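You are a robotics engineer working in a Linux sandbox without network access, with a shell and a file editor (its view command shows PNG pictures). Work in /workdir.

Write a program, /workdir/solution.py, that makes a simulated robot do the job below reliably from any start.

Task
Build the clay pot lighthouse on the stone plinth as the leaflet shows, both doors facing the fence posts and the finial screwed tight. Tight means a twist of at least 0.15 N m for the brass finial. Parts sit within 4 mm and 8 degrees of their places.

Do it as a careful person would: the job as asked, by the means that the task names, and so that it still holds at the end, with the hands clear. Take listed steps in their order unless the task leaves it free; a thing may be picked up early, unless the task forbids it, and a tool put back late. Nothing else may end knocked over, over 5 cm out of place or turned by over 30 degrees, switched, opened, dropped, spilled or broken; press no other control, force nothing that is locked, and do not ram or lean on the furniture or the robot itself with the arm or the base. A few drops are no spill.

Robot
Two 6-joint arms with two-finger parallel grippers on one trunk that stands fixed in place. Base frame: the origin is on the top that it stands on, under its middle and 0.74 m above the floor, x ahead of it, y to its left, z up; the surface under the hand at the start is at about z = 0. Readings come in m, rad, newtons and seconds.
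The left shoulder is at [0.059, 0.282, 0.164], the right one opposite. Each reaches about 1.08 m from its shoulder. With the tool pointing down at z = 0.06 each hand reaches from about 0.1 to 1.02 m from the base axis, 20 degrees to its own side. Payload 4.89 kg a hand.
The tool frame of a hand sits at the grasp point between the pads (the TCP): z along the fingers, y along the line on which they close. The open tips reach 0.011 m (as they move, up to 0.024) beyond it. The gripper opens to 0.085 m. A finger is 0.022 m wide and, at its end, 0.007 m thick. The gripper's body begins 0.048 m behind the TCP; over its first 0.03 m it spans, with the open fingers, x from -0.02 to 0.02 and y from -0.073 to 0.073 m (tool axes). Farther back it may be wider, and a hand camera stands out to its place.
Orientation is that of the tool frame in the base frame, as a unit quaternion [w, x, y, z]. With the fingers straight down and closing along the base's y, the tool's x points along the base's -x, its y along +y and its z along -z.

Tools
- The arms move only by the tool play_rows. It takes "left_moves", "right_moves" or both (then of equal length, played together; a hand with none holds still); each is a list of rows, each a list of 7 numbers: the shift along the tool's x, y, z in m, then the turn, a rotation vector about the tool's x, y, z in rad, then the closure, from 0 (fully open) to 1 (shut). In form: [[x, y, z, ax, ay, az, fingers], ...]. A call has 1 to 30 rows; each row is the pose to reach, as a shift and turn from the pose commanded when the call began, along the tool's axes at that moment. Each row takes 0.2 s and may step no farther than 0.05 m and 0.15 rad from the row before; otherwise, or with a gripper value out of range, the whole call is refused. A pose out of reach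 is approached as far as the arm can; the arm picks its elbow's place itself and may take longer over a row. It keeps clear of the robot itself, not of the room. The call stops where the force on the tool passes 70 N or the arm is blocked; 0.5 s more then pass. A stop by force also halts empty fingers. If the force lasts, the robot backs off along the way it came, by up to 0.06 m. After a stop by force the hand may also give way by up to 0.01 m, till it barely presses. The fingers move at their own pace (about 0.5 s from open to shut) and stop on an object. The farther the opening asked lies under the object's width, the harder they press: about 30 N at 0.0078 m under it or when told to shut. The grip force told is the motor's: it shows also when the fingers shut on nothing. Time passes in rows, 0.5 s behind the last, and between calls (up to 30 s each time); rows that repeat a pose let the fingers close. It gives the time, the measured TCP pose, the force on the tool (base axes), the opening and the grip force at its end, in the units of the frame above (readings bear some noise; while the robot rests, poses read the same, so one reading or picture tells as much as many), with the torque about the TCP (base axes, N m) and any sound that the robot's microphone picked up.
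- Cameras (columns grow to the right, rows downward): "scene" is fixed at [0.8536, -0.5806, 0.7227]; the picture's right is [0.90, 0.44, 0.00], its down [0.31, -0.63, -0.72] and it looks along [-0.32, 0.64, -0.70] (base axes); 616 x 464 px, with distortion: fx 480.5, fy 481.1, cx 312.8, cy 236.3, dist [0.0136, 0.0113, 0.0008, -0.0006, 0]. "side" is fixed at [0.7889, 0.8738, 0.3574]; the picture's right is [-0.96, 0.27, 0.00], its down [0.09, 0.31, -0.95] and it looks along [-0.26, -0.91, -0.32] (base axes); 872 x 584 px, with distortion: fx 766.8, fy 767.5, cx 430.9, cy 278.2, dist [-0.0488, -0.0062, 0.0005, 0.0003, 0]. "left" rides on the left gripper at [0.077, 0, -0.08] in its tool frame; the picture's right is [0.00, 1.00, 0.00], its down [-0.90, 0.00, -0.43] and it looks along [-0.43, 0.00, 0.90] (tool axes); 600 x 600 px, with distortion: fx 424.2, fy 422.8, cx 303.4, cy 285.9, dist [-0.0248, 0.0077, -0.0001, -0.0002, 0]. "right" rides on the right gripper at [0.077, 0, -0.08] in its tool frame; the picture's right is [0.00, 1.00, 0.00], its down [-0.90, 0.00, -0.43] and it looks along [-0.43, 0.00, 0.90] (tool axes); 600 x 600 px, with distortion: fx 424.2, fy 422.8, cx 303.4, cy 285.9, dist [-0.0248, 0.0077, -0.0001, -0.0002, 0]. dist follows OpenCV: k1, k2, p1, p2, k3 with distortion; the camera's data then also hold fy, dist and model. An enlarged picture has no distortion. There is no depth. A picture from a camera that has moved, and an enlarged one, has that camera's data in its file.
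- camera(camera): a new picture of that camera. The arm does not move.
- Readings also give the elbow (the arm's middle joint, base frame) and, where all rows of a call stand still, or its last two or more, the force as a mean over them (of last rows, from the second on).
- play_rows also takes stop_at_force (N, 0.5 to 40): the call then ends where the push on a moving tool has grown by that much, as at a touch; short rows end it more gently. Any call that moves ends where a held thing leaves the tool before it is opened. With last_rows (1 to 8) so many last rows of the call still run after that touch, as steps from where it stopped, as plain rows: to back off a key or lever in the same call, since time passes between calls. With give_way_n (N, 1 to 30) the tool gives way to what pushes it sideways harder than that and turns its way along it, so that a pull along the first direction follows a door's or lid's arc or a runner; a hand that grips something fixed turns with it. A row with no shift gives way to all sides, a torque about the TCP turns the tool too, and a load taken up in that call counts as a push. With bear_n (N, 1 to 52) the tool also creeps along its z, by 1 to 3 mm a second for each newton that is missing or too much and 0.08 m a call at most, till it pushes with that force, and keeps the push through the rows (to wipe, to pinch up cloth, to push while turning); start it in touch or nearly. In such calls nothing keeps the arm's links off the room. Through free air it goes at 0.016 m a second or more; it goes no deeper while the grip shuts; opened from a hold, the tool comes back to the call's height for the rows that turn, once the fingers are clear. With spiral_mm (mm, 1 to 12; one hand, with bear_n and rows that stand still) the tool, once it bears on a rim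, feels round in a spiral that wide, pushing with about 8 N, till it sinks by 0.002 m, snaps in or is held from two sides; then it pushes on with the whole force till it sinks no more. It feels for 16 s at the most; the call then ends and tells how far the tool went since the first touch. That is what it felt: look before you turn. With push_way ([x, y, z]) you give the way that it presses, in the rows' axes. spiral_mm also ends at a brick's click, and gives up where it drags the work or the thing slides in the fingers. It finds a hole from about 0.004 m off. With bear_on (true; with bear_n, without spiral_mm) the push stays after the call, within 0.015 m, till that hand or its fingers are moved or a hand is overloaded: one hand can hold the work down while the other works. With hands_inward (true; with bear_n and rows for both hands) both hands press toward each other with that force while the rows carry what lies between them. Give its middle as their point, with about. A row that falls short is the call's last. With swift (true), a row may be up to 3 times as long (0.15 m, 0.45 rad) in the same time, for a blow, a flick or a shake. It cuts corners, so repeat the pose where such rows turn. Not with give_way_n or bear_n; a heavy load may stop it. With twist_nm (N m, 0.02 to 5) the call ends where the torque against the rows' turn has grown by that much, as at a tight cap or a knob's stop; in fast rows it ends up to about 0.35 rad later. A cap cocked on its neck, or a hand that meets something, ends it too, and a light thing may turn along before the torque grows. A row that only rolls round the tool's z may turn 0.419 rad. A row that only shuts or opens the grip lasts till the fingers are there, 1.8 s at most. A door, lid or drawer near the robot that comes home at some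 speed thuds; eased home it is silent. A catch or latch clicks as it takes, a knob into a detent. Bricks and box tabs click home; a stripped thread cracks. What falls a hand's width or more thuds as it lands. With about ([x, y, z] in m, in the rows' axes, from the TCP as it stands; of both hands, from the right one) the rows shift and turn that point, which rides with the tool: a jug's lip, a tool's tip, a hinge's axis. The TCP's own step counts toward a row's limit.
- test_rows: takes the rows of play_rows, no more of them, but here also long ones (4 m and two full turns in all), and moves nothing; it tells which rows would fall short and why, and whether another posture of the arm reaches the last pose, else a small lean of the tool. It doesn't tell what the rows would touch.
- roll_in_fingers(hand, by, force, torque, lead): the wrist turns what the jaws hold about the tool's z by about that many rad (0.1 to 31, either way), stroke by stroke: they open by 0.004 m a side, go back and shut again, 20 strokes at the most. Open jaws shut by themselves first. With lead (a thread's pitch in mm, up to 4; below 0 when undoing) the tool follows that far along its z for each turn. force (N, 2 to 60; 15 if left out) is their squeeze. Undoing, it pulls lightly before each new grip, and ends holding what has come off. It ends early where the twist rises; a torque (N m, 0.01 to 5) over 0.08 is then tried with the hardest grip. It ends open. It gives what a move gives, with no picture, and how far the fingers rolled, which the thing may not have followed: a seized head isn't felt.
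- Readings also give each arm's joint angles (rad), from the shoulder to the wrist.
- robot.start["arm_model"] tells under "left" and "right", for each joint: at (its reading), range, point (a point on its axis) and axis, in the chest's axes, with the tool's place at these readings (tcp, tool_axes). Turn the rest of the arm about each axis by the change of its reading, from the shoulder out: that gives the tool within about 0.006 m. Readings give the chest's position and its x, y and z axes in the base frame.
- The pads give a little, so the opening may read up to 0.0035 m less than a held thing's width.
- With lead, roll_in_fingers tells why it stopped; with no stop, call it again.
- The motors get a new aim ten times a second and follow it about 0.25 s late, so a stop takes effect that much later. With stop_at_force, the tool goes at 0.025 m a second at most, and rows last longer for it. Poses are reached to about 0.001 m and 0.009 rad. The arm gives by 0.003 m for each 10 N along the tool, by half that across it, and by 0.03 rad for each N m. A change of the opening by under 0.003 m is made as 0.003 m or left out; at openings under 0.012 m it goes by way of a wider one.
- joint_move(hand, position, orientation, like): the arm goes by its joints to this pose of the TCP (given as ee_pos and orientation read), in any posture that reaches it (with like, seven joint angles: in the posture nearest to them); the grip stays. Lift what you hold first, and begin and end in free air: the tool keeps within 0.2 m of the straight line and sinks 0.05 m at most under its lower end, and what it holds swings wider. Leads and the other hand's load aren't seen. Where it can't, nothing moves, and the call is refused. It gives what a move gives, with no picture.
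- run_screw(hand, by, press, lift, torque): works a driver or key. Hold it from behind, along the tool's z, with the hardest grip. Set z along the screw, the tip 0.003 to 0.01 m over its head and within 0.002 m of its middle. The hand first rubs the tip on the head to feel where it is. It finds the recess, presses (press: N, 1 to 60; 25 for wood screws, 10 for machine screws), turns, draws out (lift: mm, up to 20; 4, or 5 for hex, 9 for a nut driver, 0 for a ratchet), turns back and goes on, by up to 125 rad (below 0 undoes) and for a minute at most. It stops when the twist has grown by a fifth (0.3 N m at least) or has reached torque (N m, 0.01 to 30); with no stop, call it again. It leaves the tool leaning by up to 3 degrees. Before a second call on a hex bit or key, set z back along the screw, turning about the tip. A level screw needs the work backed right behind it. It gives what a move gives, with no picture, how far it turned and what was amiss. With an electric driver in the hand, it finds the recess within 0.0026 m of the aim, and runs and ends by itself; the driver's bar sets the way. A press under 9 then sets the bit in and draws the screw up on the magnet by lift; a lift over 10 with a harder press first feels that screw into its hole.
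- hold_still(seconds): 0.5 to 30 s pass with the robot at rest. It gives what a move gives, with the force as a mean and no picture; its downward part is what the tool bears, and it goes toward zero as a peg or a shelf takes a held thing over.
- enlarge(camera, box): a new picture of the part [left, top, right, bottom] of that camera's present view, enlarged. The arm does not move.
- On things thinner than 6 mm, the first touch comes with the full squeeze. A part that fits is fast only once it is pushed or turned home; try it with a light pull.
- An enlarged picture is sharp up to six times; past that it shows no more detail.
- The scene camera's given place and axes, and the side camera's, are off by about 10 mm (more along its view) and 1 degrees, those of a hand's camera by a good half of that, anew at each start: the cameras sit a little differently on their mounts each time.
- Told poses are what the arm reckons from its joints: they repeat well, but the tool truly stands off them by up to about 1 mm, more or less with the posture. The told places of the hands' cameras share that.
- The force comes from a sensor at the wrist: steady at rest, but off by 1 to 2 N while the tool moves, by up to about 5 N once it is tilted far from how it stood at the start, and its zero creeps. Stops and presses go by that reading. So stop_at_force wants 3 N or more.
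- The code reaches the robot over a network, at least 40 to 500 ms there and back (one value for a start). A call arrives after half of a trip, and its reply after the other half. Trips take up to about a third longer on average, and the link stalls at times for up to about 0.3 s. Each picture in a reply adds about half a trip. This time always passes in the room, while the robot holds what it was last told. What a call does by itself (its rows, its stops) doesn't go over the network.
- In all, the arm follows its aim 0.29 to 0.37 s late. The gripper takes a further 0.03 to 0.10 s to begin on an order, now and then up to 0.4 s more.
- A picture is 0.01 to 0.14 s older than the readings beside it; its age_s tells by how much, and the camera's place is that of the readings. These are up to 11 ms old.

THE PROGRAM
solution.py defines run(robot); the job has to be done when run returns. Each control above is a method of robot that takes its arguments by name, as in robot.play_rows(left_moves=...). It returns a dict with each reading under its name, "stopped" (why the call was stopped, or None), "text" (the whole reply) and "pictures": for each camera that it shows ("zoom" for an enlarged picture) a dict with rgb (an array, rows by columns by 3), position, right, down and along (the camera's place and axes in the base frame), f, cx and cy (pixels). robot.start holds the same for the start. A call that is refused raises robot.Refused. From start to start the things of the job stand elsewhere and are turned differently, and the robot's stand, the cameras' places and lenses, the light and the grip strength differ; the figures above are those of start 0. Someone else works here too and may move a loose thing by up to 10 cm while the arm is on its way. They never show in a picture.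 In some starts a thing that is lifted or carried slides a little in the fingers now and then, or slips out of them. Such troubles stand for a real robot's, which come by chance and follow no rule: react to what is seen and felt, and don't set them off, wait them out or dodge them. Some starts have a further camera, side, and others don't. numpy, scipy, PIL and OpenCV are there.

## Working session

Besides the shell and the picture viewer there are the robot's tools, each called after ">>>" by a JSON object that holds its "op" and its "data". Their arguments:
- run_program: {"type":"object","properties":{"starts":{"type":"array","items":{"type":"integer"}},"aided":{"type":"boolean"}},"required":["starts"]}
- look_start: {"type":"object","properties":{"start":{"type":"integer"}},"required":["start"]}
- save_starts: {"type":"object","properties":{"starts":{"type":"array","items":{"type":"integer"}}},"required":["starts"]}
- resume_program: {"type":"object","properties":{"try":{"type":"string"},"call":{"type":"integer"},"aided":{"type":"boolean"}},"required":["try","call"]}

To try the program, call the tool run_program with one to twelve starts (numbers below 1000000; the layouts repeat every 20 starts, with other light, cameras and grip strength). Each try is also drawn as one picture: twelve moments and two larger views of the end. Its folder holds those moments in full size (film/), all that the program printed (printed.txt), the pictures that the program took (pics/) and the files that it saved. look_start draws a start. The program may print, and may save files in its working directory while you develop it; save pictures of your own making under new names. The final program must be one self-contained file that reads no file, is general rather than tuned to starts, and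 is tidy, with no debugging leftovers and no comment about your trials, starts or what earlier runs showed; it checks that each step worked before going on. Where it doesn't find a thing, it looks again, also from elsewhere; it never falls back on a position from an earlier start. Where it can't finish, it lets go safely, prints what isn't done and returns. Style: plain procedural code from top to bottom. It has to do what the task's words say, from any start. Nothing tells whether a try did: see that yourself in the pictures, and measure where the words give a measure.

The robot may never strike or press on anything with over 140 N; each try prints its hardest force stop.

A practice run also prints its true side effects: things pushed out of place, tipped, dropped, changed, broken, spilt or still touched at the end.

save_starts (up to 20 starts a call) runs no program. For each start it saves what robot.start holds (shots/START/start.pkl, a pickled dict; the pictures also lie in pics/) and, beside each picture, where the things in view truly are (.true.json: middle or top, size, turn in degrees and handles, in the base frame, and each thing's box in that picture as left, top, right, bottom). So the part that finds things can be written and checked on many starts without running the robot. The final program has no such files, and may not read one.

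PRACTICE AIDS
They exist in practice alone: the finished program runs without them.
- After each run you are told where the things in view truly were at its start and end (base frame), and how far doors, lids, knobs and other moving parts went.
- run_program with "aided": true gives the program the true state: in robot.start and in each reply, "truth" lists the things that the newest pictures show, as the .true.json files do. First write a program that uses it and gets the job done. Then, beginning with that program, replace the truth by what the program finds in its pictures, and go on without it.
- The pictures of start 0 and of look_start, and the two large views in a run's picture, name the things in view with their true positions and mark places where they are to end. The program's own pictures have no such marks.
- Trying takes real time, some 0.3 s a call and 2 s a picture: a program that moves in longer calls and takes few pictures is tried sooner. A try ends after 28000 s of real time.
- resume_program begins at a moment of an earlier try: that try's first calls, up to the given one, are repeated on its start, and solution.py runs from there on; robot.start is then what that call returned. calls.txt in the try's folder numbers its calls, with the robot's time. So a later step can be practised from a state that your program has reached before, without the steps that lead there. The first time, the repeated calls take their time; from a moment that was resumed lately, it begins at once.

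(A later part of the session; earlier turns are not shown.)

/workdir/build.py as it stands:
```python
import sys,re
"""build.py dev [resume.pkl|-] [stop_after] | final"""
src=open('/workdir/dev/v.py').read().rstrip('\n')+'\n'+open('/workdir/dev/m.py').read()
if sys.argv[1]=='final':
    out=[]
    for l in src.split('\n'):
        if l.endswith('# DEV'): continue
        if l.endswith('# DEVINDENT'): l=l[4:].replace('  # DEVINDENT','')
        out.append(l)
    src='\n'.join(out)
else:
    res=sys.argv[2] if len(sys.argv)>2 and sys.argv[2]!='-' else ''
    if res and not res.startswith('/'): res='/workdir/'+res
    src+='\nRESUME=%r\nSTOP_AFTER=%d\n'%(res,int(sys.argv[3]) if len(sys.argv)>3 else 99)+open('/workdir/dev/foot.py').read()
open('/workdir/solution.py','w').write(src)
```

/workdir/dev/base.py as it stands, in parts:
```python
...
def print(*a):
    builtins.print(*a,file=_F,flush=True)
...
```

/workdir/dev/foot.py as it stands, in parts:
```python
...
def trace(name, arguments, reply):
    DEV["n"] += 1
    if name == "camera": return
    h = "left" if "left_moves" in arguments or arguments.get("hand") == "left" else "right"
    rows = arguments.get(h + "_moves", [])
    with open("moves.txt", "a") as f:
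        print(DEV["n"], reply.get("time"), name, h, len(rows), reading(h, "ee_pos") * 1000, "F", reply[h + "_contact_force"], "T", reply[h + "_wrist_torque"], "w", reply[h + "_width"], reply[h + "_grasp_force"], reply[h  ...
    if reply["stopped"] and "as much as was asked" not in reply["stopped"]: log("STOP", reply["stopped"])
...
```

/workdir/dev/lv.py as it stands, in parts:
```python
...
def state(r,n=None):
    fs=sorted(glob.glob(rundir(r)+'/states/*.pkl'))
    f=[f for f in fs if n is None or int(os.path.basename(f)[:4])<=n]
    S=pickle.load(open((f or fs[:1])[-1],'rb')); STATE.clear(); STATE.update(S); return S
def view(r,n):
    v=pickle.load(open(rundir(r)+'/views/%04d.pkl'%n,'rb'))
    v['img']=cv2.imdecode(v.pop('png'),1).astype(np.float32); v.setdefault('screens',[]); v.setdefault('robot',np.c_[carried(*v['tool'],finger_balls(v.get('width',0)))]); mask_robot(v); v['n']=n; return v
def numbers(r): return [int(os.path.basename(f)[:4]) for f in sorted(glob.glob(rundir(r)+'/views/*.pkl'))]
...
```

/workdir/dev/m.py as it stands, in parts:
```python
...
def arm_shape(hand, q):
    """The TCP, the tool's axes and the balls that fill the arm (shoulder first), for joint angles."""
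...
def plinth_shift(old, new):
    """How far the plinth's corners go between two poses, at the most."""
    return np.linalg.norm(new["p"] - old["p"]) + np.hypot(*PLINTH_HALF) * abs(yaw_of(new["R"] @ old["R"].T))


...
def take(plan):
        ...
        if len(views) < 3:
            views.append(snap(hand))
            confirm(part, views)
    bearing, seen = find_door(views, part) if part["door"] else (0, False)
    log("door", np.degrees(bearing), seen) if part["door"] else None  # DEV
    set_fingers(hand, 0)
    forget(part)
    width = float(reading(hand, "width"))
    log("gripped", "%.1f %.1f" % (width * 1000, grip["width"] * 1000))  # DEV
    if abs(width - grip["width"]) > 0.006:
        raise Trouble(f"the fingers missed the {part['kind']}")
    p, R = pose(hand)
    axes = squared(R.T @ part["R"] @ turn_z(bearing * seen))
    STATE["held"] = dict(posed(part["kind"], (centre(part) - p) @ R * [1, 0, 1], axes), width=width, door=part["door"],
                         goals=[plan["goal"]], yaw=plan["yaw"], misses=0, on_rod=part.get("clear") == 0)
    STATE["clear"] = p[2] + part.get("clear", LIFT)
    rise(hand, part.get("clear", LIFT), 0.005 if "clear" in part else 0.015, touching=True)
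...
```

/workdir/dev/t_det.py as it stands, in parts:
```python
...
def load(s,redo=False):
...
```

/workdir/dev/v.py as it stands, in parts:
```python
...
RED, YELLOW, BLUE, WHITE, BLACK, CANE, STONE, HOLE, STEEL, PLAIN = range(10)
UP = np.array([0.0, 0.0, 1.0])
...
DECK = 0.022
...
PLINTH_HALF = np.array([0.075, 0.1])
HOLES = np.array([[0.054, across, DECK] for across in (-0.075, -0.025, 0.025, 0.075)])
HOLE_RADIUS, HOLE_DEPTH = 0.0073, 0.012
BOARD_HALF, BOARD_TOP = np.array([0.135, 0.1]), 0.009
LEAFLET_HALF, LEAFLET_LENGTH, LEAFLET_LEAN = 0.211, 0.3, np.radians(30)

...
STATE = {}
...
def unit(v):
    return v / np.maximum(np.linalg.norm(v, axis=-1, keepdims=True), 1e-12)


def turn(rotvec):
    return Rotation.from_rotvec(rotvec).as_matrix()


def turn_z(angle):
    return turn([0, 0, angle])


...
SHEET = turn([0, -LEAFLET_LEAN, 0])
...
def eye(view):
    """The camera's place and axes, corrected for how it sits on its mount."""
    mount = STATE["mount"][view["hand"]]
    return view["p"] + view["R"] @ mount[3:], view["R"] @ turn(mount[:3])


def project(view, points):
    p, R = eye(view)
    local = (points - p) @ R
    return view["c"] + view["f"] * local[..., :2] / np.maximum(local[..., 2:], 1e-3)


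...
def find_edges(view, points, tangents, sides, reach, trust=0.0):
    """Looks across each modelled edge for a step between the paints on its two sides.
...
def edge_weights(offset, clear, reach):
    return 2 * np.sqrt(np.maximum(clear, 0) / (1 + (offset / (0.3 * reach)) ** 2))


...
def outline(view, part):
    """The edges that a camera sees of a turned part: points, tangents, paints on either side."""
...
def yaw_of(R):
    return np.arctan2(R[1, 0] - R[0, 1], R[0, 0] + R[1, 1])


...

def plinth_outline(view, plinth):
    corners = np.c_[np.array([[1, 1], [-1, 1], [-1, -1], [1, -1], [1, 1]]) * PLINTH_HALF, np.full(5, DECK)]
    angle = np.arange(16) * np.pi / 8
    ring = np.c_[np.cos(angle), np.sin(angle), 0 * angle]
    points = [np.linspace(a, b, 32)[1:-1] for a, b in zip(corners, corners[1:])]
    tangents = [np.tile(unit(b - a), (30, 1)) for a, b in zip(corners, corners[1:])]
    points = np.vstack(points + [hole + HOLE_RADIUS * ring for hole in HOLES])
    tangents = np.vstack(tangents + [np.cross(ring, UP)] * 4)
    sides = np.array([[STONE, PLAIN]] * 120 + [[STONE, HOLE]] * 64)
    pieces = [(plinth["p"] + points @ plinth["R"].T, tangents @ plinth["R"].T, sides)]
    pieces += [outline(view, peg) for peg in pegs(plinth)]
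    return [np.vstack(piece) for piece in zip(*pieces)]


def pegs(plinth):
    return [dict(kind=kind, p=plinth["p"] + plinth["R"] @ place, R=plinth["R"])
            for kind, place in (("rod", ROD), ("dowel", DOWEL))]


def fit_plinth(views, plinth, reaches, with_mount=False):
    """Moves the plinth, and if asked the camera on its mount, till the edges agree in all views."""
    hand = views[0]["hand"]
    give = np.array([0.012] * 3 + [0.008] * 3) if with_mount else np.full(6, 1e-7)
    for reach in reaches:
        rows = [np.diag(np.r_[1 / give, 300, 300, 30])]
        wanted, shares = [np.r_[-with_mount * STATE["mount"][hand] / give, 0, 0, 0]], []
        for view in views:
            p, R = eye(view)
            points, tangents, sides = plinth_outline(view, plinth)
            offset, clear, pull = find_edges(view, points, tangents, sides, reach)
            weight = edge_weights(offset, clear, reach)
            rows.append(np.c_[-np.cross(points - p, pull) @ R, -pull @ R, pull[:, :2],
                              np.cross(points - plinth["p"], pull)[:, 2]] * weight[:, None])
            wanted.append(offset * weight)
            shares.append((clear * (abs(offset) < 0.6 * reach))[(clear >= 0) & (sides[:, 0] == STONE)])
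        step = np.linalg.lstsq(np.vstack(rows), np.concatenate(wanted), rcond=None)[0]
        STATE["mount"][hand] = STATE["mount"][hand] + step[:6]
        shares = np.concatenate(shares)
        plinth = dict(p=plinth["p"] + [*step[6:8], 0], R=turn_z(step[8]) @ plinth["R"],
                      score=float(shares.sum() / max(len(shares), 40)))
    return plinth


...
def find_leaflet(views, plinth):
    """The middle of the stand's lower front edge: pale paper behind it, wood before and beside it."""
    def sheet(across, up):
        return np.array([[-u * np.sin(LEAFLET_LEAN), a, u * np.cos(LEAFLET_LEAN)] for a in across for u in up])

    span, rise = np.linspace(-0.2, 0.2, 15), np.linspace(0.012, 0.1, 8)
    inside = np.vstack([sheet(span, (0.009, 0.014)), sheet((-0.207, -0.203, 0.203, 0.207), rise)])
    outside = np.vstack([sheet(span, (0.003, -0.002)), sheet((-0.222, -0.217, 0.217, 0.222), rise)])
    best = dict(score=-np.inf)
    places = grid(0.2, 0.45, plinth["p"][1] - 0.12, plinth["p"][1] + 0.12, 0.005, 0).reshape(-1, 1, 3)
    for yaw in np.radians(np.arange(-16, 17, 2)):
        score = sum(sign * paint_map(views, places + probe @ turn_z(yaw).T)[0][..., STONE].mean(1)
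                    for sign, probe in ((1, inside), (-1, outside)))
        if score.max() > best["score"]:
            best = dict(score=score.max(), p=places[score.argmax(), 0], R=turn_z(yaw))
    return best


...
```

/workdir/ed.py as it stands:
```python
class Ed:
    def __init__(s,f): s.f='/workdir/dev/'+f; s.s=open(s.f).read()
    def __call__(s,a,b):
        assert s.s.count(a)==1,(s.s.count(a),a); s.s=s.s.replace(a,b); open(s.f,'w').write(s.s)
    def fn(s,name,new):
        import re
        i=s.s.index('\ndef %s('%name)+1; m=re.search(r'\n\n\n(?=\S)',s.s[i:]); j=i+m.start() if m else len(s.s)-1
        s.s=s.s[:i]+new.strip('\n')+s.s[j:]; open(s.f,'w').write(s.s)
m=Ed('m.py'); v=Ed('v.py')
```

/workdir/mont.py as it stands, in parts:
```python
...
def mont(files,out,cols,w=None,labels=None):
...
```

View /tmp/a.png

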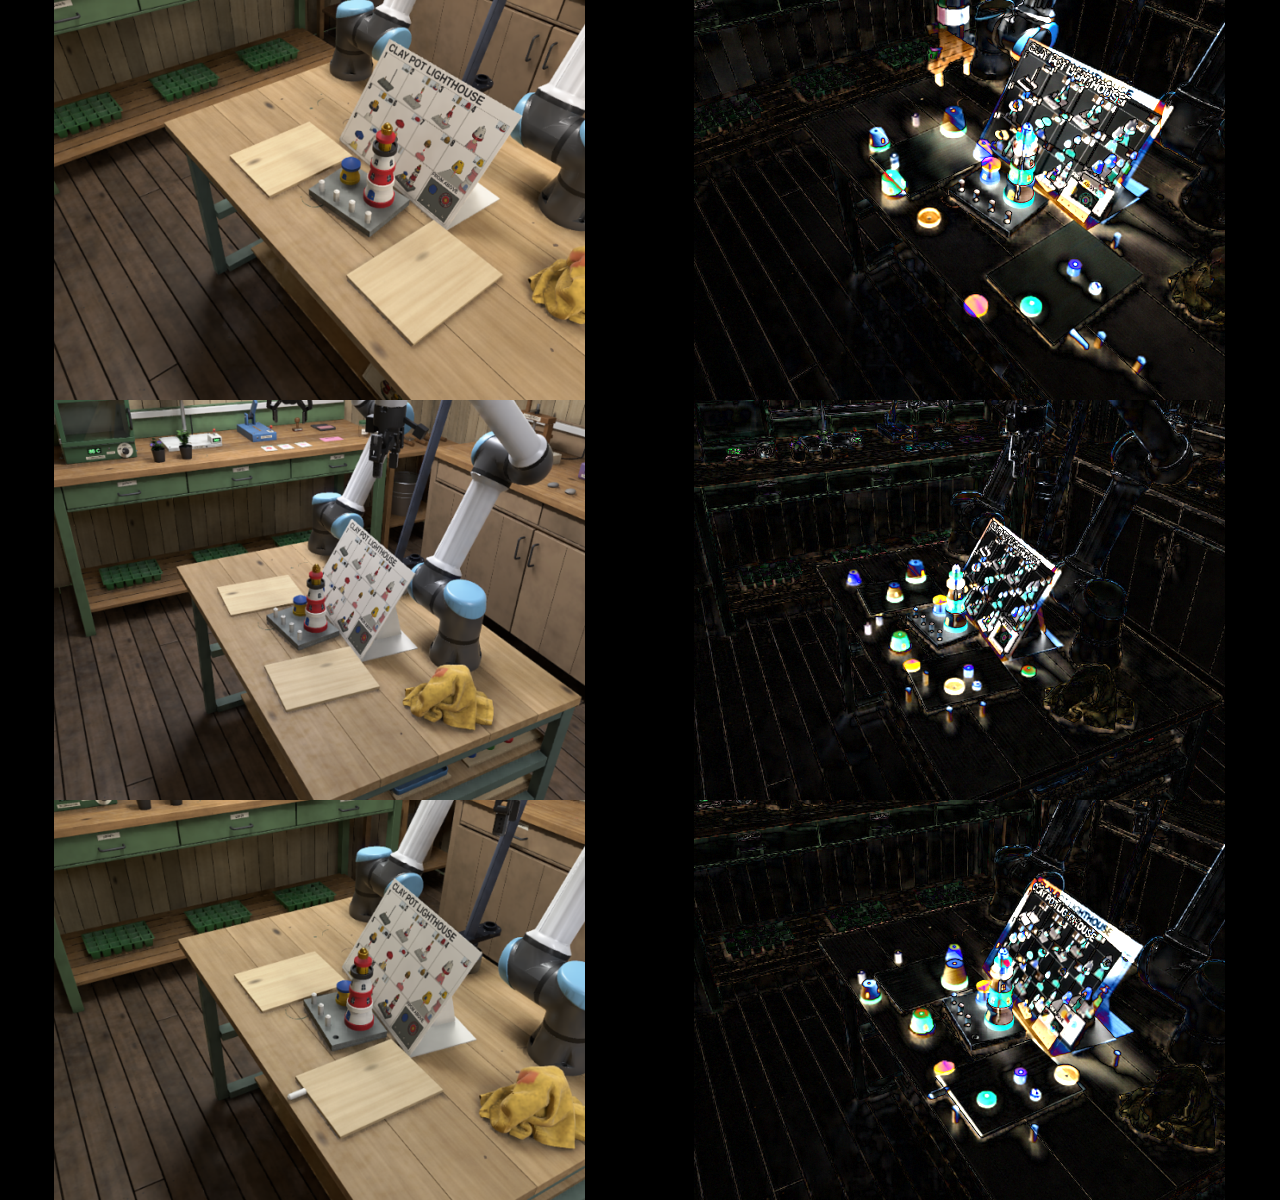

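```bash
cd /workdir; cat > /tmp/moved.py <<'E'
import sys,glob,numpy as np,cv2
from PIL import Image
out=[]
runs=sorted(r for p in sys.argv[1:] for r in glob.glob('runs/'+p))
for r in runs:
    fs=sorted(f for f in glob.glob(r+'/film/*') if 'end' not in f)
    a,b=(np.array(Image.open(f).convert('RGB')).astype(int) for f in (fs[3],fs[-1]))
    d=np.clip(abs(a-b)*3,0,255).astype(np.uint8)[20:340,150:550]
    d=cv2.resize(d,(300,240),interpolation=cv2.INTER_AREA)
    cv2.putText(d,r[5:],(3,14),0,0.5,(0,255,0),1)
    out.append(d)
while len(out)%5: out.append(0*out[0])
Image.fromarray(np.vstack([np.hstack(out[i:i+5]) for i in range(0,len(out),5)])).save('/tmp/a.png')
E
python3 /tmp/moved.py '017_*' '018_*' '019_*'
```

```text
(no output)
```

View /tmp/a.png

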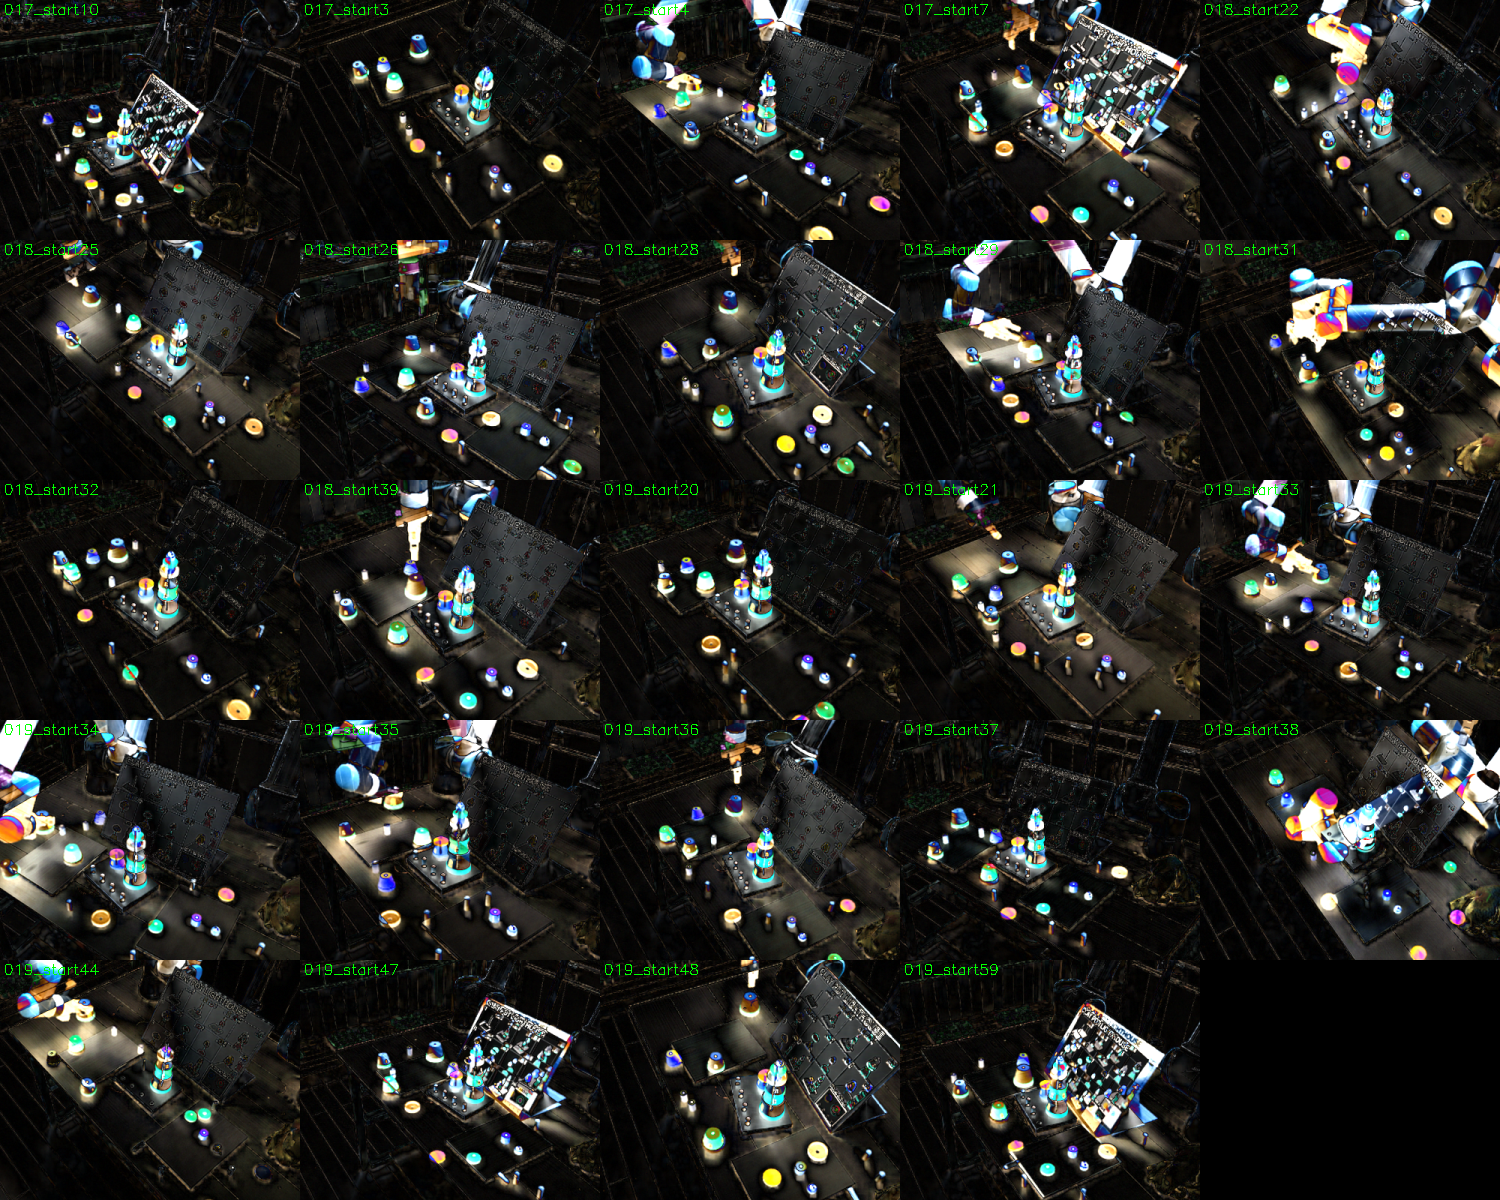

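```bash
cd /workdir; ls shots | tr '\n' ' '; python3 - <<'E'
import pickle,numpy as np,glob
np.set_printoptions(precision=3,suppress=True,linewidth=200)
s=pickle.load(open('shots/0/start.pkl','rb'))
for h in ('left','right'):
    a=s['arm_model'][h]
    print(h,{k:v for k,v in a.items() if k!='joints'})
    for j in a.get('joints',[]): print('  ',j)
for f in sorted(glob.glob('shots/*/start.pkl'),key=lambda f:int(f.split('/')[1])):
    s=pickle.load(open(f,'rb'))
    print(f.split('/')[1],np.array(s['left_joint angles']),np.array(s['left_ee_pos']),np.array(s['right_joint angles']),np.array(s['right_ee_pos']))
E
```

```text
0 1 10 11 12 13 14 15 16 17 18 19 2 3 4 5 6 7 8 9 left {'at': [0.00803, -0.01868, 0.0, 1.62909, 1.61059, 1.57045, 0.0075], 'range': [[-2.96706, 2.96706], [-1.65806, 1.95477], [0.0, 0.0], [0.03491, 2.86234], [-1.15192, 4.76475], [-2.96706, 2.96706], [-3.05433, 3.05433]], 'point': [[0.06, 0.42, 0.0], [0.0589, 0.282, 0.0], [0.0589, 0.282, 0.0], [0.052, 0.4131, 0.425], [0.4437, 0.4099, 0.4095], [0.4427, 0.2829, 0.4095], [0.5427, 0.2821, 0.3095]], 'axis': [[0.0, 0.0, -1.0], [0.008, 1.0, 0.0], [0.0, 0.0, 0.0], [0.008, 1.0, 0.0], [-0.008, -1.0, 0.0], [1.0, -0.008, 0.0003], [-0.0003, 0.0003, 1.0]], 'slides': [False, False, False, False, False, False, False], 'tcp': [0.5427, 0.2821, 0.1675], 'tool_axes': [[-1.0, 0.0004, -0.0003], [0.0004, 1.0, -0.0003], [0.0003, -0.0003, -1.0]]}
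right {'at': [0.18134, 0.01361, 0.0, 1.62141, 1.63555, 1.57027, 0.18239], 'range': [[-2.96706, 2.96706], [-1.65806, 1.95477], [0.0, 0.0], [0.03491, 2.86234], [-1.15192, 4.76475], [-2.96706, 2.96706], [-3.05433, 3.05433]], 'point': [[0.06, -0.42, 0.0], [0.0351, -0.2843, 0.0], [0.0351, -0.2843, 0.0], [0.0644, -0.4121, 0.425], [0.4492, -0.3415, 0.3999], [0.4263, -0.2166, 0.3999], [0.5247, -0.1985, 0.3]], 'axis': [[0.0, 0.0, 1.0], [-0.1804, 0.9836, 0.0], [0.0, 0.0, 0.0], [-0.1804, 0.9836, 0.0], [0.1804, -0.9836, 0.0], [-0.9836, -0.1804, -0.0007], [0.0006, 0.0006, -1.0]], 'slides': [False, False, False, False, False, False, False], 'tcp': [0.5248, -0.1984, 0.1579], 'tool_axes': [[-1.0, 0.0011, -0.0006], [0.0011, 1.0, 0.0006], [0.0006, 0.0006, -1.0]]}
0 [ 0.009 -0.019  0.     1.628  1.611  1.571  0.007] [0.543 0.282 0.331] [0.182 0.014 0.    1.621 1.635 1.571 0.183] [ 0.525 -0.198  0.322]
1 [0.031 0.002 0.    1.723 1.726 1.571 0.031] [0.544 0.271 0.287] [0.3   0.136 0.    1.482 1.618 1.571 0.297] [ 0.545 -0.13   0.324]
2 [-0.234 -0.038  0.     1.651  1.611  1.571 -0.234] [0.553 0.4   0.331] [0.211 0.206 0.    1.478 1.682 1.571 0.211] [ 0.595 -0.169  0.294]
3 [0.084 0.026 0.    1.531 1.557 1.571 0.084] [0.55  0.244 0.352] [0.119 0.129 0.    1.581 1.71  1.571 0.119] [ 0.583 -0.223  0.288]
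4 [-0.049  0.255  0.     1.422  1.676  1.571 -0.049] [0.663 0.315 0.291] [0.271 0.272 0.    1.426 1.698 1.571 0.271] [ 0.606 -0.129  0.282]
5 [-0.279  0.01   0.     1.553  1.566  1.571 -0.278] [0.574 0.428 0.349] [0.225 0.068 0.    1.66  1.73  1.571 0.225] [ 0.533 -0.174  0.284]
6 [0.023 0.201 0.    1.421 1.621 1.571 0.023] [0.633 0.273 0.319] [0.185 0.024 0.    1.689 1.716 1.571 0.185] [ 0.526 -0.197  0.291]
7 [-0.141 -0.166  0.     1.763  1.597  1.571 -0.143] [0.496 0.346 0.331] [0.3   0.143 0.    1.543 1.689 1.569 0.302] [ 0.547 -0.129  0.298]
8 [-0.328 -0.182  0.     1.955  1.775  1.571 -0.328] [0.489 0.425 0.261] [0.255 0.342 0.    1.412 1.754 1.571 0.253] [ 0.634 -0.132  0.251]
9 [ 0.112 -0.054  0.     1.7    1.646  1.571  0.112] [0.51  0.235 0.317] [0.072 0.084 0.    1.649 1.733 1.571 0.072] [ 0.571 -0.249  0.282]
10 [ 2.445 -1.471  0.     1.063 -0.407  1.571  2.445] [0.341 0.829 0.324] [0.007 0.255 0.    1.473 1.728 1.571 0.007] [ 0.653 -0.282  0.272]
11 [ 0.148 -0.023  0.     1.653  1.63   1.571  0.147] [0.517 0.217 0.323] [ 0.159 -0.003  0.     1.693  1.688  1.573  0.159] [ 0.52  -0.211  0.301]
12 [-0.295  0.091  0.     1.655  1.747  1.571 -0.295] [0.601 0.444 0.277] [0.298 0.138 0.    1.456 1.59  1.569 0.297] [ 0.546 -0.13   0.334]
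13 [-0.321  0.175  0.     1.634  1.808  1.571 -0.321] [0.629 0.468 0.248] [0.192 0.194 0.    1.517 1.709 1.571 0.192] [ 0.594 -0.18   0.285]
14 [0.197 0.037 0.    1.669 1.707 1.571 0.197] [0.529 0.19  0.294] [0.084 0.084 0.    1.58  1.665 1.571 0.084] [ 0.573 -0.242  0.309]
15 [-0.353  0.024  0.     1.7    1.724  1.571 -0.351] [0.574 0.466 0.287] [0.44  0.311 0.    1.443 1.756 1.571 0.442] [ 0.56  -0.037  0.255]
16 [ 0.103 -0.038  0.     1.85   1.812  1.571  0.103] [0.508 0.238 0.253] [ 0.162 -0.007  0.     1.588  1.581  1.571  0.162] [ 0.521 -0.209  0.343]
17 [-0.346 -0.442  0.     2.108  1.667  1.571 -0.346] [0.396 0.398 0.269] [0.393 0.241 0.    1.297 1.538 1.571 0.393] [ 0.557 -0.069  0.348]
18 [-0.03   0.014  0.     1.583  1.597  1.571 -0.031] [0.561 0.301 0.336] [0.25  0.093 0.    1.63  1.721 1.573 0.248] [ 0.537 -0.16   0.285]
19 [-0.096 -0.052  0.     1.611  1.559  1.571 -0.096] [0.541 0.332 0.351] [0.33  0.176 0.    1.517 1.693 1.569 0.33 ] [ 0.55  -0.111  0.293]
```

```bash
cd /workdir; python3 - <<'E'
from dev.lv import *
from PIL import ImageDraw
r='019_start48'; S=state(r,0); ns=numbers(r)
ims=[]
for n in ns[:20]:
    v=view(r,n); im=img(v); d=ImageDraw.Draw(im)
    L=S['leaflet']
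    c=np.array([[0,-LEAFLET_HALF,0],[0,LEAFLET_HALF,0],[0,LEAFLET_HALF,LEAFLET_LENGTH],[0,-LEAFLET_HALF,LEAFLET_LENGTH],[0,-LEAFLET_HALF,0]])@SHEET.T@L['R'].T+L['p']
    for a,b in zip(c,c[1:]):
        pts=np.linspace(a,b,30); p,R=eye(v); pts=pts[(pts-p)@R[:,2]>0.03]
        if len(pts):
            for u in project(v,pts): d.ellipse([u[0]-2,u[1]-2,u[0]+2,u[1]+2],fill=(255,0,0))
    ims.append(im)
mont(ims,'/tmp/a.png',5,380,[str(n) for n in ns[:20]])
E
```

```text
(no output)
```

View /tmp/a.png

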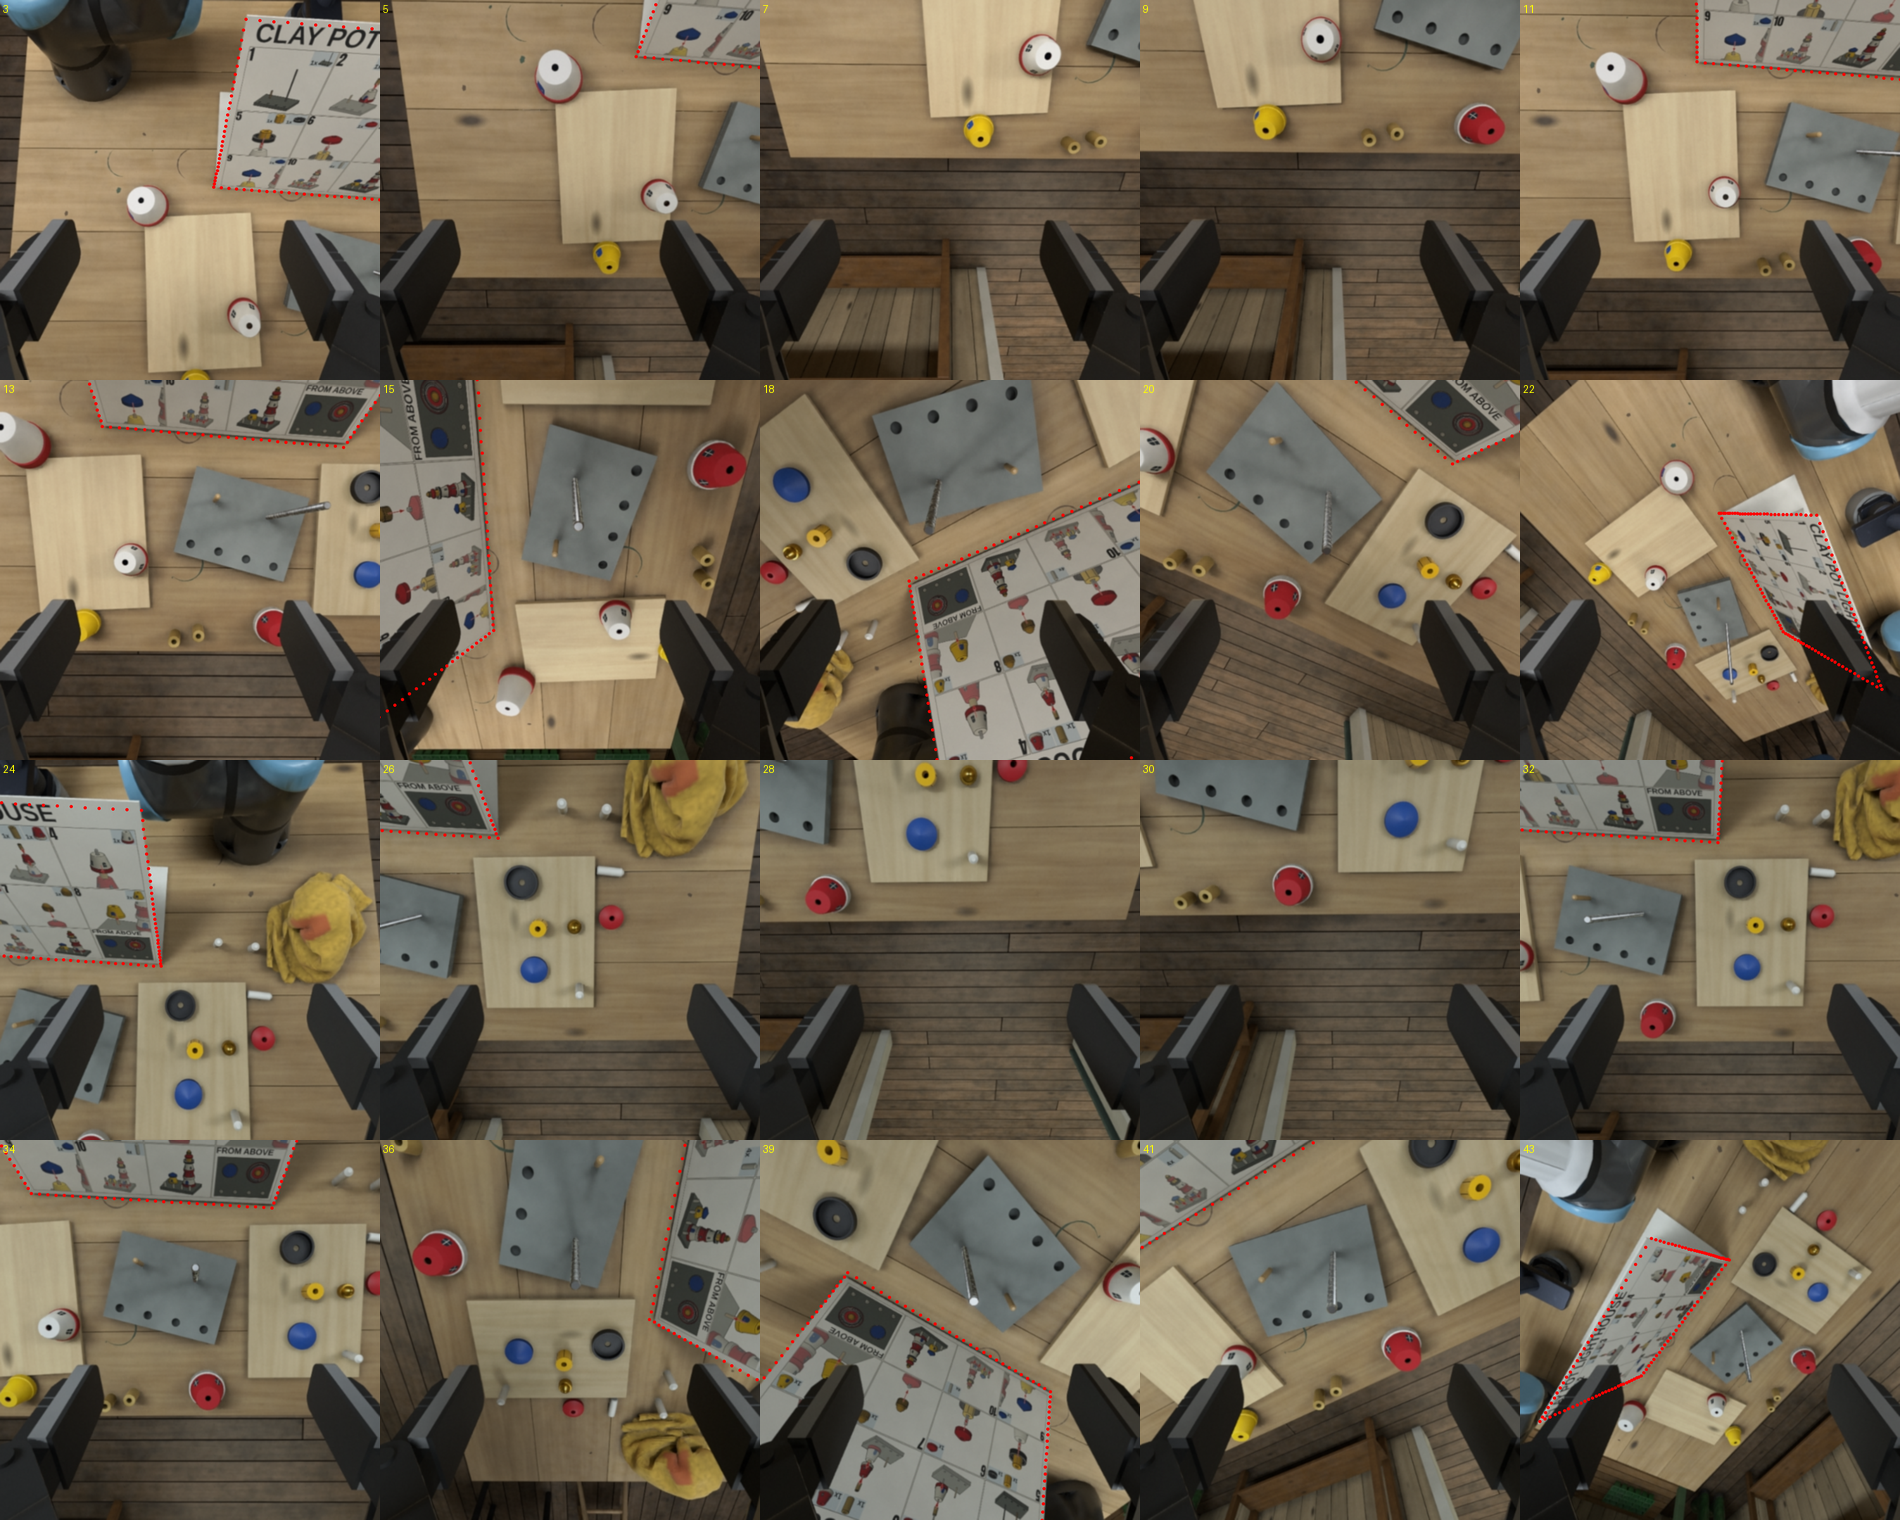

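```bash
cd /workdir; cat > /tmp/leaf.py <<'E'
from dev.lv import *
def outl(x):
    px,py,yaw,half,lo,hi,lean_=x
    Rm=turn_z(yaw)@turn([0,-lean_,0])
    c=np.array([[0,-half,lo],[0,half,lo],[0,half,hi],[0,-half,hi],[0,-half,lo]])@Rm.T+[px,py,0]
    pts=np.vstack([np.linspace(a,b,32)[1:-1] for a,b in zip(c,c[1:])]); tan=np.vstack([np.tile(unit(b-a),(30,1)) for a,b in zip(c,c[1:])])
    return pts,tan
for r in sorted(glob.glob('runs/01[89]_*'))[::2]+['runs/017_start10','runs/017_start7']:
    r=r[5:]; S=state(r,0); ns=numbers(r)[:20]; vs=[view(r,n) for n in ns]
    L=S['leaflet']; x0=x=np.array([*L['p'][:2],yaw_of(L['R']),LEAFLET_HALF,0.002,0.3,LEAFLET_LEAN])
    for reach in (14,10,7,5,4,3,2,2):
        A,b,cl=[],[],[]
        pts,tan=outl(x); J=np.stack([(outl(x+1e-6*e)[0]-pts)/1e-6 for e in np.eye(7)],-1)
        for v in vs:
            p,R=eye(v); k=(pts-p)@R[:,2]>0.05
            if k.sum()<3: continue
            off,clear,pull=find_edges(v,pts[k],tan[k],np.tile([STONE,PLAIN],(k.sum(),1)),reach)
            off2,clear2,_=find_edges(v,pts[k],tan[k],np.tile([PLAIN,STONE],(k.sum(),1)),reach)
            w=edge_weights(off,clear,reach)
            A.append(np.einsum('ni,nij->nj',pull,J[k])*w[:,None]); b.append(off*w); cl.append((clear[clear>=0].sum(),clear2[clear>=0].sum(),(clear>=0).sum()))
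        x=x+np.linalg.lstsq(np.vstack(A),np.concatenate(b),rcond=None)[0]
    np.set_printoptions(precision=1,suppress=True)
    print(r,(x-x0)[:2]*1000,'%.1f %.1f'%(np.degrees(x[2]),np.degrees(x0[2])),x[3:6]*1000,'%.2f'%np.degrees(x[6]),np.sum(cl,0))
E
python3 /tmp/leaf.py
```

```text
018_start22 [ 2.  -0.4] 0.2 0.0 [210.5   6.9 307.4] 30.53 [621.7  43.8 752. ]
018_start26 [ 2.8 -0.1] -4.2 -4.0 [210.4   7.7 307.5] 30.60 [623.6  54.3 776. ]
018_start29 [-2.2 -0.3] -0.6 0.0 [210.3   6.7 296.2] 29.98 [600.8  54.5 779. ]
018_start32 [ 1.2 -2.7] -0.3 0.0 [210.6   6.5 306.7] 30.69 [626.7  38.2 756. ]
019_start20 [ 1.2 -2. ] 1.2 2.0 [210.5   6.9 307. ] 30.62 [617.1  30.3 761. ]
019_start33 [-2.5 -0.4] -3.8 -4.0 [210.5   6.5 307.7] 30.26 [644.9  50.5 793. ]
019_start35 [-0.2  1. ] -3.9 -4.0 [210.4   7.3 307.6] 30.27 [650.2  48.  771. ]
019_start37 [ 1.6 -0.1] 3.1 4.0 [209.7   8.1 308.3] 30.56 [605.1  41.2 756. ]
019_start44 [-0.3  0.5] -0.1 0.0 [210.5   6.7 306.4] 30.78 [626.1  32.8 748. ]
019_start48 [1. 1.] -3.2 -4.0 [210.6   6.7 307.7] 30.44 [611.2  30.  747. ]
017_start10 [-0.3 -2. ] -2.9 -4.0 [211.9   5.9 306.7] 30.66 [393.4  17.5 760. ]
017_start7 [-0.9  0. ] 3.4 4.0 [210.2   6.4 307.1] 30.38 [633.5  39.9 776. ]
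```

```bash
cd /workdir; cp dev/v.py /tmp/v_019.py; cp dev/m.py /tmp/m_019.py; python3 - <<'E'
from ed import *
v("LEAFLET_HALF, LEAFLET_LENGTH, LEAFLET_LEAN = 0.211, 0.3, np.radians(30)","LEAFLET_HALF, LEAFLET_FOOT, LEAFLET_LENGTH, LEAFLET_LEAN = 0.2105, 0.0068, 0.3073, np.radians(30.5)")
v.fn("plinth_outline",'''
def rectangle(corners):
    """Points and tangents round a rectangle."""
    sides = list(zip(corners, np.roll(corners, -1, axis=0)))
    return (np.vstack([np.linspace(a, b, 32)[1:-1] for a, b in sides]),
            np.vstack([np.tile(unit(b - a), (30, 1)) for a, b in sides]))


def plinth_outline(view, plinth):
    points, tangents = rectangle(np.c_[[[1, 1], [-1, 1], [-1, -1], [1, -1]] * PLINTH_HALF, np.full(4, DECK)])
    angle = np.arange(16) * np.pi / 8
    ring = np.c_[np.cos(angle), np.sin(angle), 0 * angle]
    points = np.vstack([points] + [hole + HOLE_RADIUS * ring for hole in HOLES])
    tangents = np.vstack([tangents] + [np.cross(ring, UP)] * 4)
    sides = np.array([[STONE, PLAIN]] * 120 + [[STONE, HOLE]] * 64)
    pieces = [(plinth["p"] + points @ plinth["R"].T, tangents @ plinth["R"].T, sides)]
    pieces += [outline(view, peg) for peg in pegs(plinth)]
    return [np.vstack(piece) for piece in zip(*pieces)]


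def leaflet_outline(_, leaflet):
    points, tangents = rectangle(np.array([[0, side * LEAFLET_HALF, up] for side, up in (
        (-1, LEAFLET_FOOT), (1, LEAFLET_FOOT), (1, LEAFLET_LENGTH), (-1, LEAFLET_LENGTH))]))
    R = leaflet["R"] @ SHEET
    return leaflet["p"] + points @ R.T, tangents @ R.T, np.array([[STONE, PLAIN]] * 120)
''')
v.fn("fit_plinth",'''
def fit_stand(views, stand, reaches, edges=plinth_outline, with_mount=False):
    """Moves the plinth or the leaflet over the bench, and if asked the camera on its mount,
    till the edges agree in all views."""
    hand = views[0]["hand"]
    give = np.array([0.012] * 3 + [0.008] * 3) if with_mount else np.full(6, 1e-7)
    for reach in reaches:
        rows = [np.diag(np.r_[1 / give, 300, 300, 30])]
        wanted, shares = [np.r_[-with_mount * STATE["mount"][hand] / give, 0, 0, 0]], []
        for view in views:
            p, R = eye(view)
            points, tangents, sides = edges(view, stand)
            offset, clear, pull = find_edges(view, points, tangents, sides, reach)
            weight = edge_weights(offset, clear, reach)
            rows.append(np.c_[-np.cross(points - p, pull) @ R, -pull @ R, pull[:, :2],
                              np.cross(points - stand["p"], pull)[:, 2]] * weight[:, None])
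            wanted.append(offset * weight)
            shares.append((clear * (abs(offset) < 0.6 * reach))[(clear >= 0) & (sides[:, 0] == STONE)])
        step = np.linalg.lstsq(np.vstack(rows), np.concatenate(wanted), rcond=None)[0]
        STATE["mount"][hand] = STATE["mount"][hand] + step[:6]
        shares = np.concatenate(shares)
        stand = dict(p=stand["p"] + [*step[6:8], 0], R=turn_z(step[8]) @ stand["R"],
                     score=float(shares.sum() / max(len(shares), 40)))
    return stand
''')
v("""            best = dict(score=score.max(), p=places[score.argmax(), 0], R=turn_z(yaw))
    return best""","""            best = dict(score=score.max(), p=places[score.argmax(), 0], R=turn_z(yaw))
    return fit_stand(views, best, (14, 10, 7, 5, 3, 2), leaflet_outline)""")
import re
for e in (v,m):
    e.s=e.s.replace('fit_plinth(','fit_stand('); open(e.f,'w').write(e.s)
E
python3 build.py dev
cat > /tmp/g.py <<'E'
from dev.lv import *
import re
np.set_printoptions(precision=1,suppress=True)
for r in sorted(r for p in sys.argv[1:] for r in glob.glob('runs/'+p)):
    r=r[5:]; S=state(r); rows=[]; ns=numbers(r)
    if r<'020': STATE['leaflet']=fit_stand([view(r,n) for n in ns[:6]+ns[10:16]],STATE['leaflet'],(14,10,7,5,3,2),leaflet_outline)
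    for l in open('runs/%s/moves.txt'%r):
        w=l.split(); 
        if w[2]!='play_rows': continue
        q=np.delete(np.array(eval(re.findall(r'\[[^\]]*\]',l)[3])),2); hand=w[3]
        p,R,arm=arm_shape(hand,q)
        local = (arm[0] - STATE["leaflet"]["p"]) @ STATE["leaflet"]["R"] @ SHEET
        beyond = local - np.clip(local, [0, -LEAFLET_HALF, 0], [0, LEAFLET_HALF, LEAFLET_LENGTH])
        g=np.linalg.norm(beyond,axis=-1)-arm[1]; k=g.argmin()
        rows.append((g.min()*1000,int(w[0]),hand,q[:2],k,beyond[k]*1000,'blocked' in l))
    rows.sort(key=lambda x:x[0])
    print(r,STATE['leaflet']['p'][:2]*1000,'%.1f'%np.degrees(yaw_of(STATE['leaflet']['R'])),'%.2f'%STATE['leaflet']['score'],'min gap %.1f'%rows[0][0],rows[0][1:3],rows[0][3].round(2).tolist(),rows[0][4],rows[0][5])
E
python3 /tmp/g.py '01[789]_*'
```

```text
017_start10 [294.  112.1] -3.6 0.35 min gap -15.9 (447, 'left') [-0.06, 0.41] 8 [-28.5   0.   20.5]
017_start3 [333.4  -0.6] 2.2 0.77 min gap 7.8 (378, 'right') [0.67, 0.98] 13 [-16.3   0.   56.5]
017_start4 [329.3  -5.6] -0.0 0.78 min gap 13.5 (432, 'left') [0.19, 0.78] 10 [-9.  57.  28.9]
017_start7 [334.4  88.2] 3.4 0.72 min gap -18.4 (474, 'left') [-0.28, 0.35] 8 [-23.2  10.8  20.3]
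018_start22 [326.9  28.1] 0.2 0.79 min gap 7.0 (364, 'right') [0.53, 0.9] 12 [ -5.  -28.1  50.5]
018_start25 [348.6 -15.9] 1.4 0.79 min gap 11.3 (74, 'right') [0.42, 0.85] 12 [-9.1  0.  61.6]
018_start26 [332.4  23. ] -4.1 0.73 min gap 10.4 (399, 'right') [0.52, 0.88] 12 [  8.8 -39.4  46.3]
018_start28 [321.6  31.8] -3.3 0.81 min gap 0.8 (522, 'left') [-0.14, 0.57] 9 [-12.8  41.3  28.6]
018_start29 [348.  -11.9] -0.6 0.78 min gap 9.7 (96, 'right') [0.39, 0.83] 12 [ 2.1 -8.1 60.1]
018_start31 [330.2   8.5] 6.1 0.80 min gap 12.9 (50, 'left') [0.64, 0.84] 12 [-8.1 10.9 62.4]
018_start32 [321.3  20.9] -0.3 0.81 min gap 12.1 (309, 'right') [0.34, 0.83] 11 [  6.  -52.2  35. ]
018_start39 [326.6  61.7] -2.8 0.79 min gap 10.0 (446, 'left') [0.26, 0.68] 10 [-29.5   0.   53.4]
019_start20 [336.2  56.8] 1.2 0.78 min gap 3.6 (368, 'left') [-0.21, 0.38] 8 [-36.3  31.   26.5]
019_start21 [320.8  -6.8] -7.8 0.81 min gap 12.7 (100, 'right') [0.31, 0.76] 10 [ 11.1 -59.5  20. ]
019_start33 [327.9  59. ] -3.8 0.80 min gap 5.3 (435, 'left') [-0.2, 0.4] 9 [-24.4  13.3  49. ]
019_start34 [332.3  -3.4] -1.5 0.76 min gap 11.5 (125, 'right') [0.28, 0.75] 11 [  7.3 -40.8  46.8]
019_start35 [324.6 108. ] -3.9 0.84 min gap -6.6 (291, 'left') [-0.19, 0.44] 9 [-16.6   0.   41.2]
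019_start36 [325.4 -22.4] -1.9 0.75 min gap 9.0 (230, 'right') [0.47, 0.77] 11 [-15.   -8.3  57.5]
019_start37 [325.6  35.3] 3.0 0.77 min gap 4.0 (334, 'left') [0.08, 0.57] 9 [-18.4  40.5  32.4]
019_start38 [343.6  99.4] -2.2 0.78 min gap -1.0 (332, 'left') [-0.29, 0.42] 9 [-20.9   0.   45.4]
019_start44 [329.8  -6.2] -0.1 0.78 min gap 14.1 (102, 'left') [0.24, 0.77] 11 [ 9.6 48.3 42.6]
019_start47 [333.9  87.9] 3.2 0.78 min gap -10.8 (479, 'left') [-0.7, 0.27] 7 [-8.  39.4  0. ]
019_start48 [321.   32.3] -3.2 0.80 min gap 0.6 (500, 'left') [-0.14, 0.57] 9 [-12.   41.3  28.6]
019_start59 [327.1  61.5] -2.8 0.78 min gap -46.7 (470, 'left') [0.07, 0.92] 10 [4.3 0.  0.7]
```

```bash
cd /workdir; cat > /tmp/lw.py <<'E'
from dev.lv import *
import re
np.set_printoptions(precision=1,suppress=True)
for r in sorted(r for p in sys.argv[1:] for r in glob.glob('runs/'+p)):
    r=r[5:]; S=state(r); ns=numbers(r)
    watch=sorted({int(l.split()[0]) for l in open('runs/%s/trace.txt'%r) if ' watch ' in l})
    last={}; out=[]
    for n in watch:
        if n not in ns: continue
        v=view(r,n); old=last.get(v['hand'],S['leaflet'])
        new=fit_stand([v],old,(8,5,3,2,2),leaflet_outline)
        if v['hand'] in last and plinth_shift(old,new)>0.0025 and new['score']>0.4: out.append('%d:%s %.1f'%(n,(new['p']-old['p'])[:2]*1000,np.degrees(yaw_of(new['R']@old['R'].T))))
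        if new['score']>0.4: last[v['hand']]=new
    print(r,out)
E
python3 /tmp/lw.py 018_start28 019_start48 019_start35 019_start38 019_start20 019_start37 019_start47 019_start33
```

```text
018_start28 ['201:[-0. -3.] -0.0', '514:[ 2.7 -1.1] -0.7']
019_start20 []
019_start33 []
019_start35 []
019_start37 ['237:[-0.2  2.8] 0.1', '241:[-0.3  3.1] -0.0', '259:[-0.2  3.8] -0.1']
019_start38 ['204:[ 0.  -2.9] -0.0', '211:[0.  2.9] 0.1', '255:[-0.6 -8.9] 0.1', '268:[-0.1 -2.9] -0.0', '400:[0.1 3.4] -0.1', '518:[0.2 2.9] -0.1', '634:[0.2 3.3] -0.1']
019_start47 []
019_start48 ['138:[-1.8 -0.6] 0.9', '145:[0.2 2.4] 0.0', '219:[-0.1 -2.5] -0.0', '490:[ 2.7 -1.7] -0.7']
```

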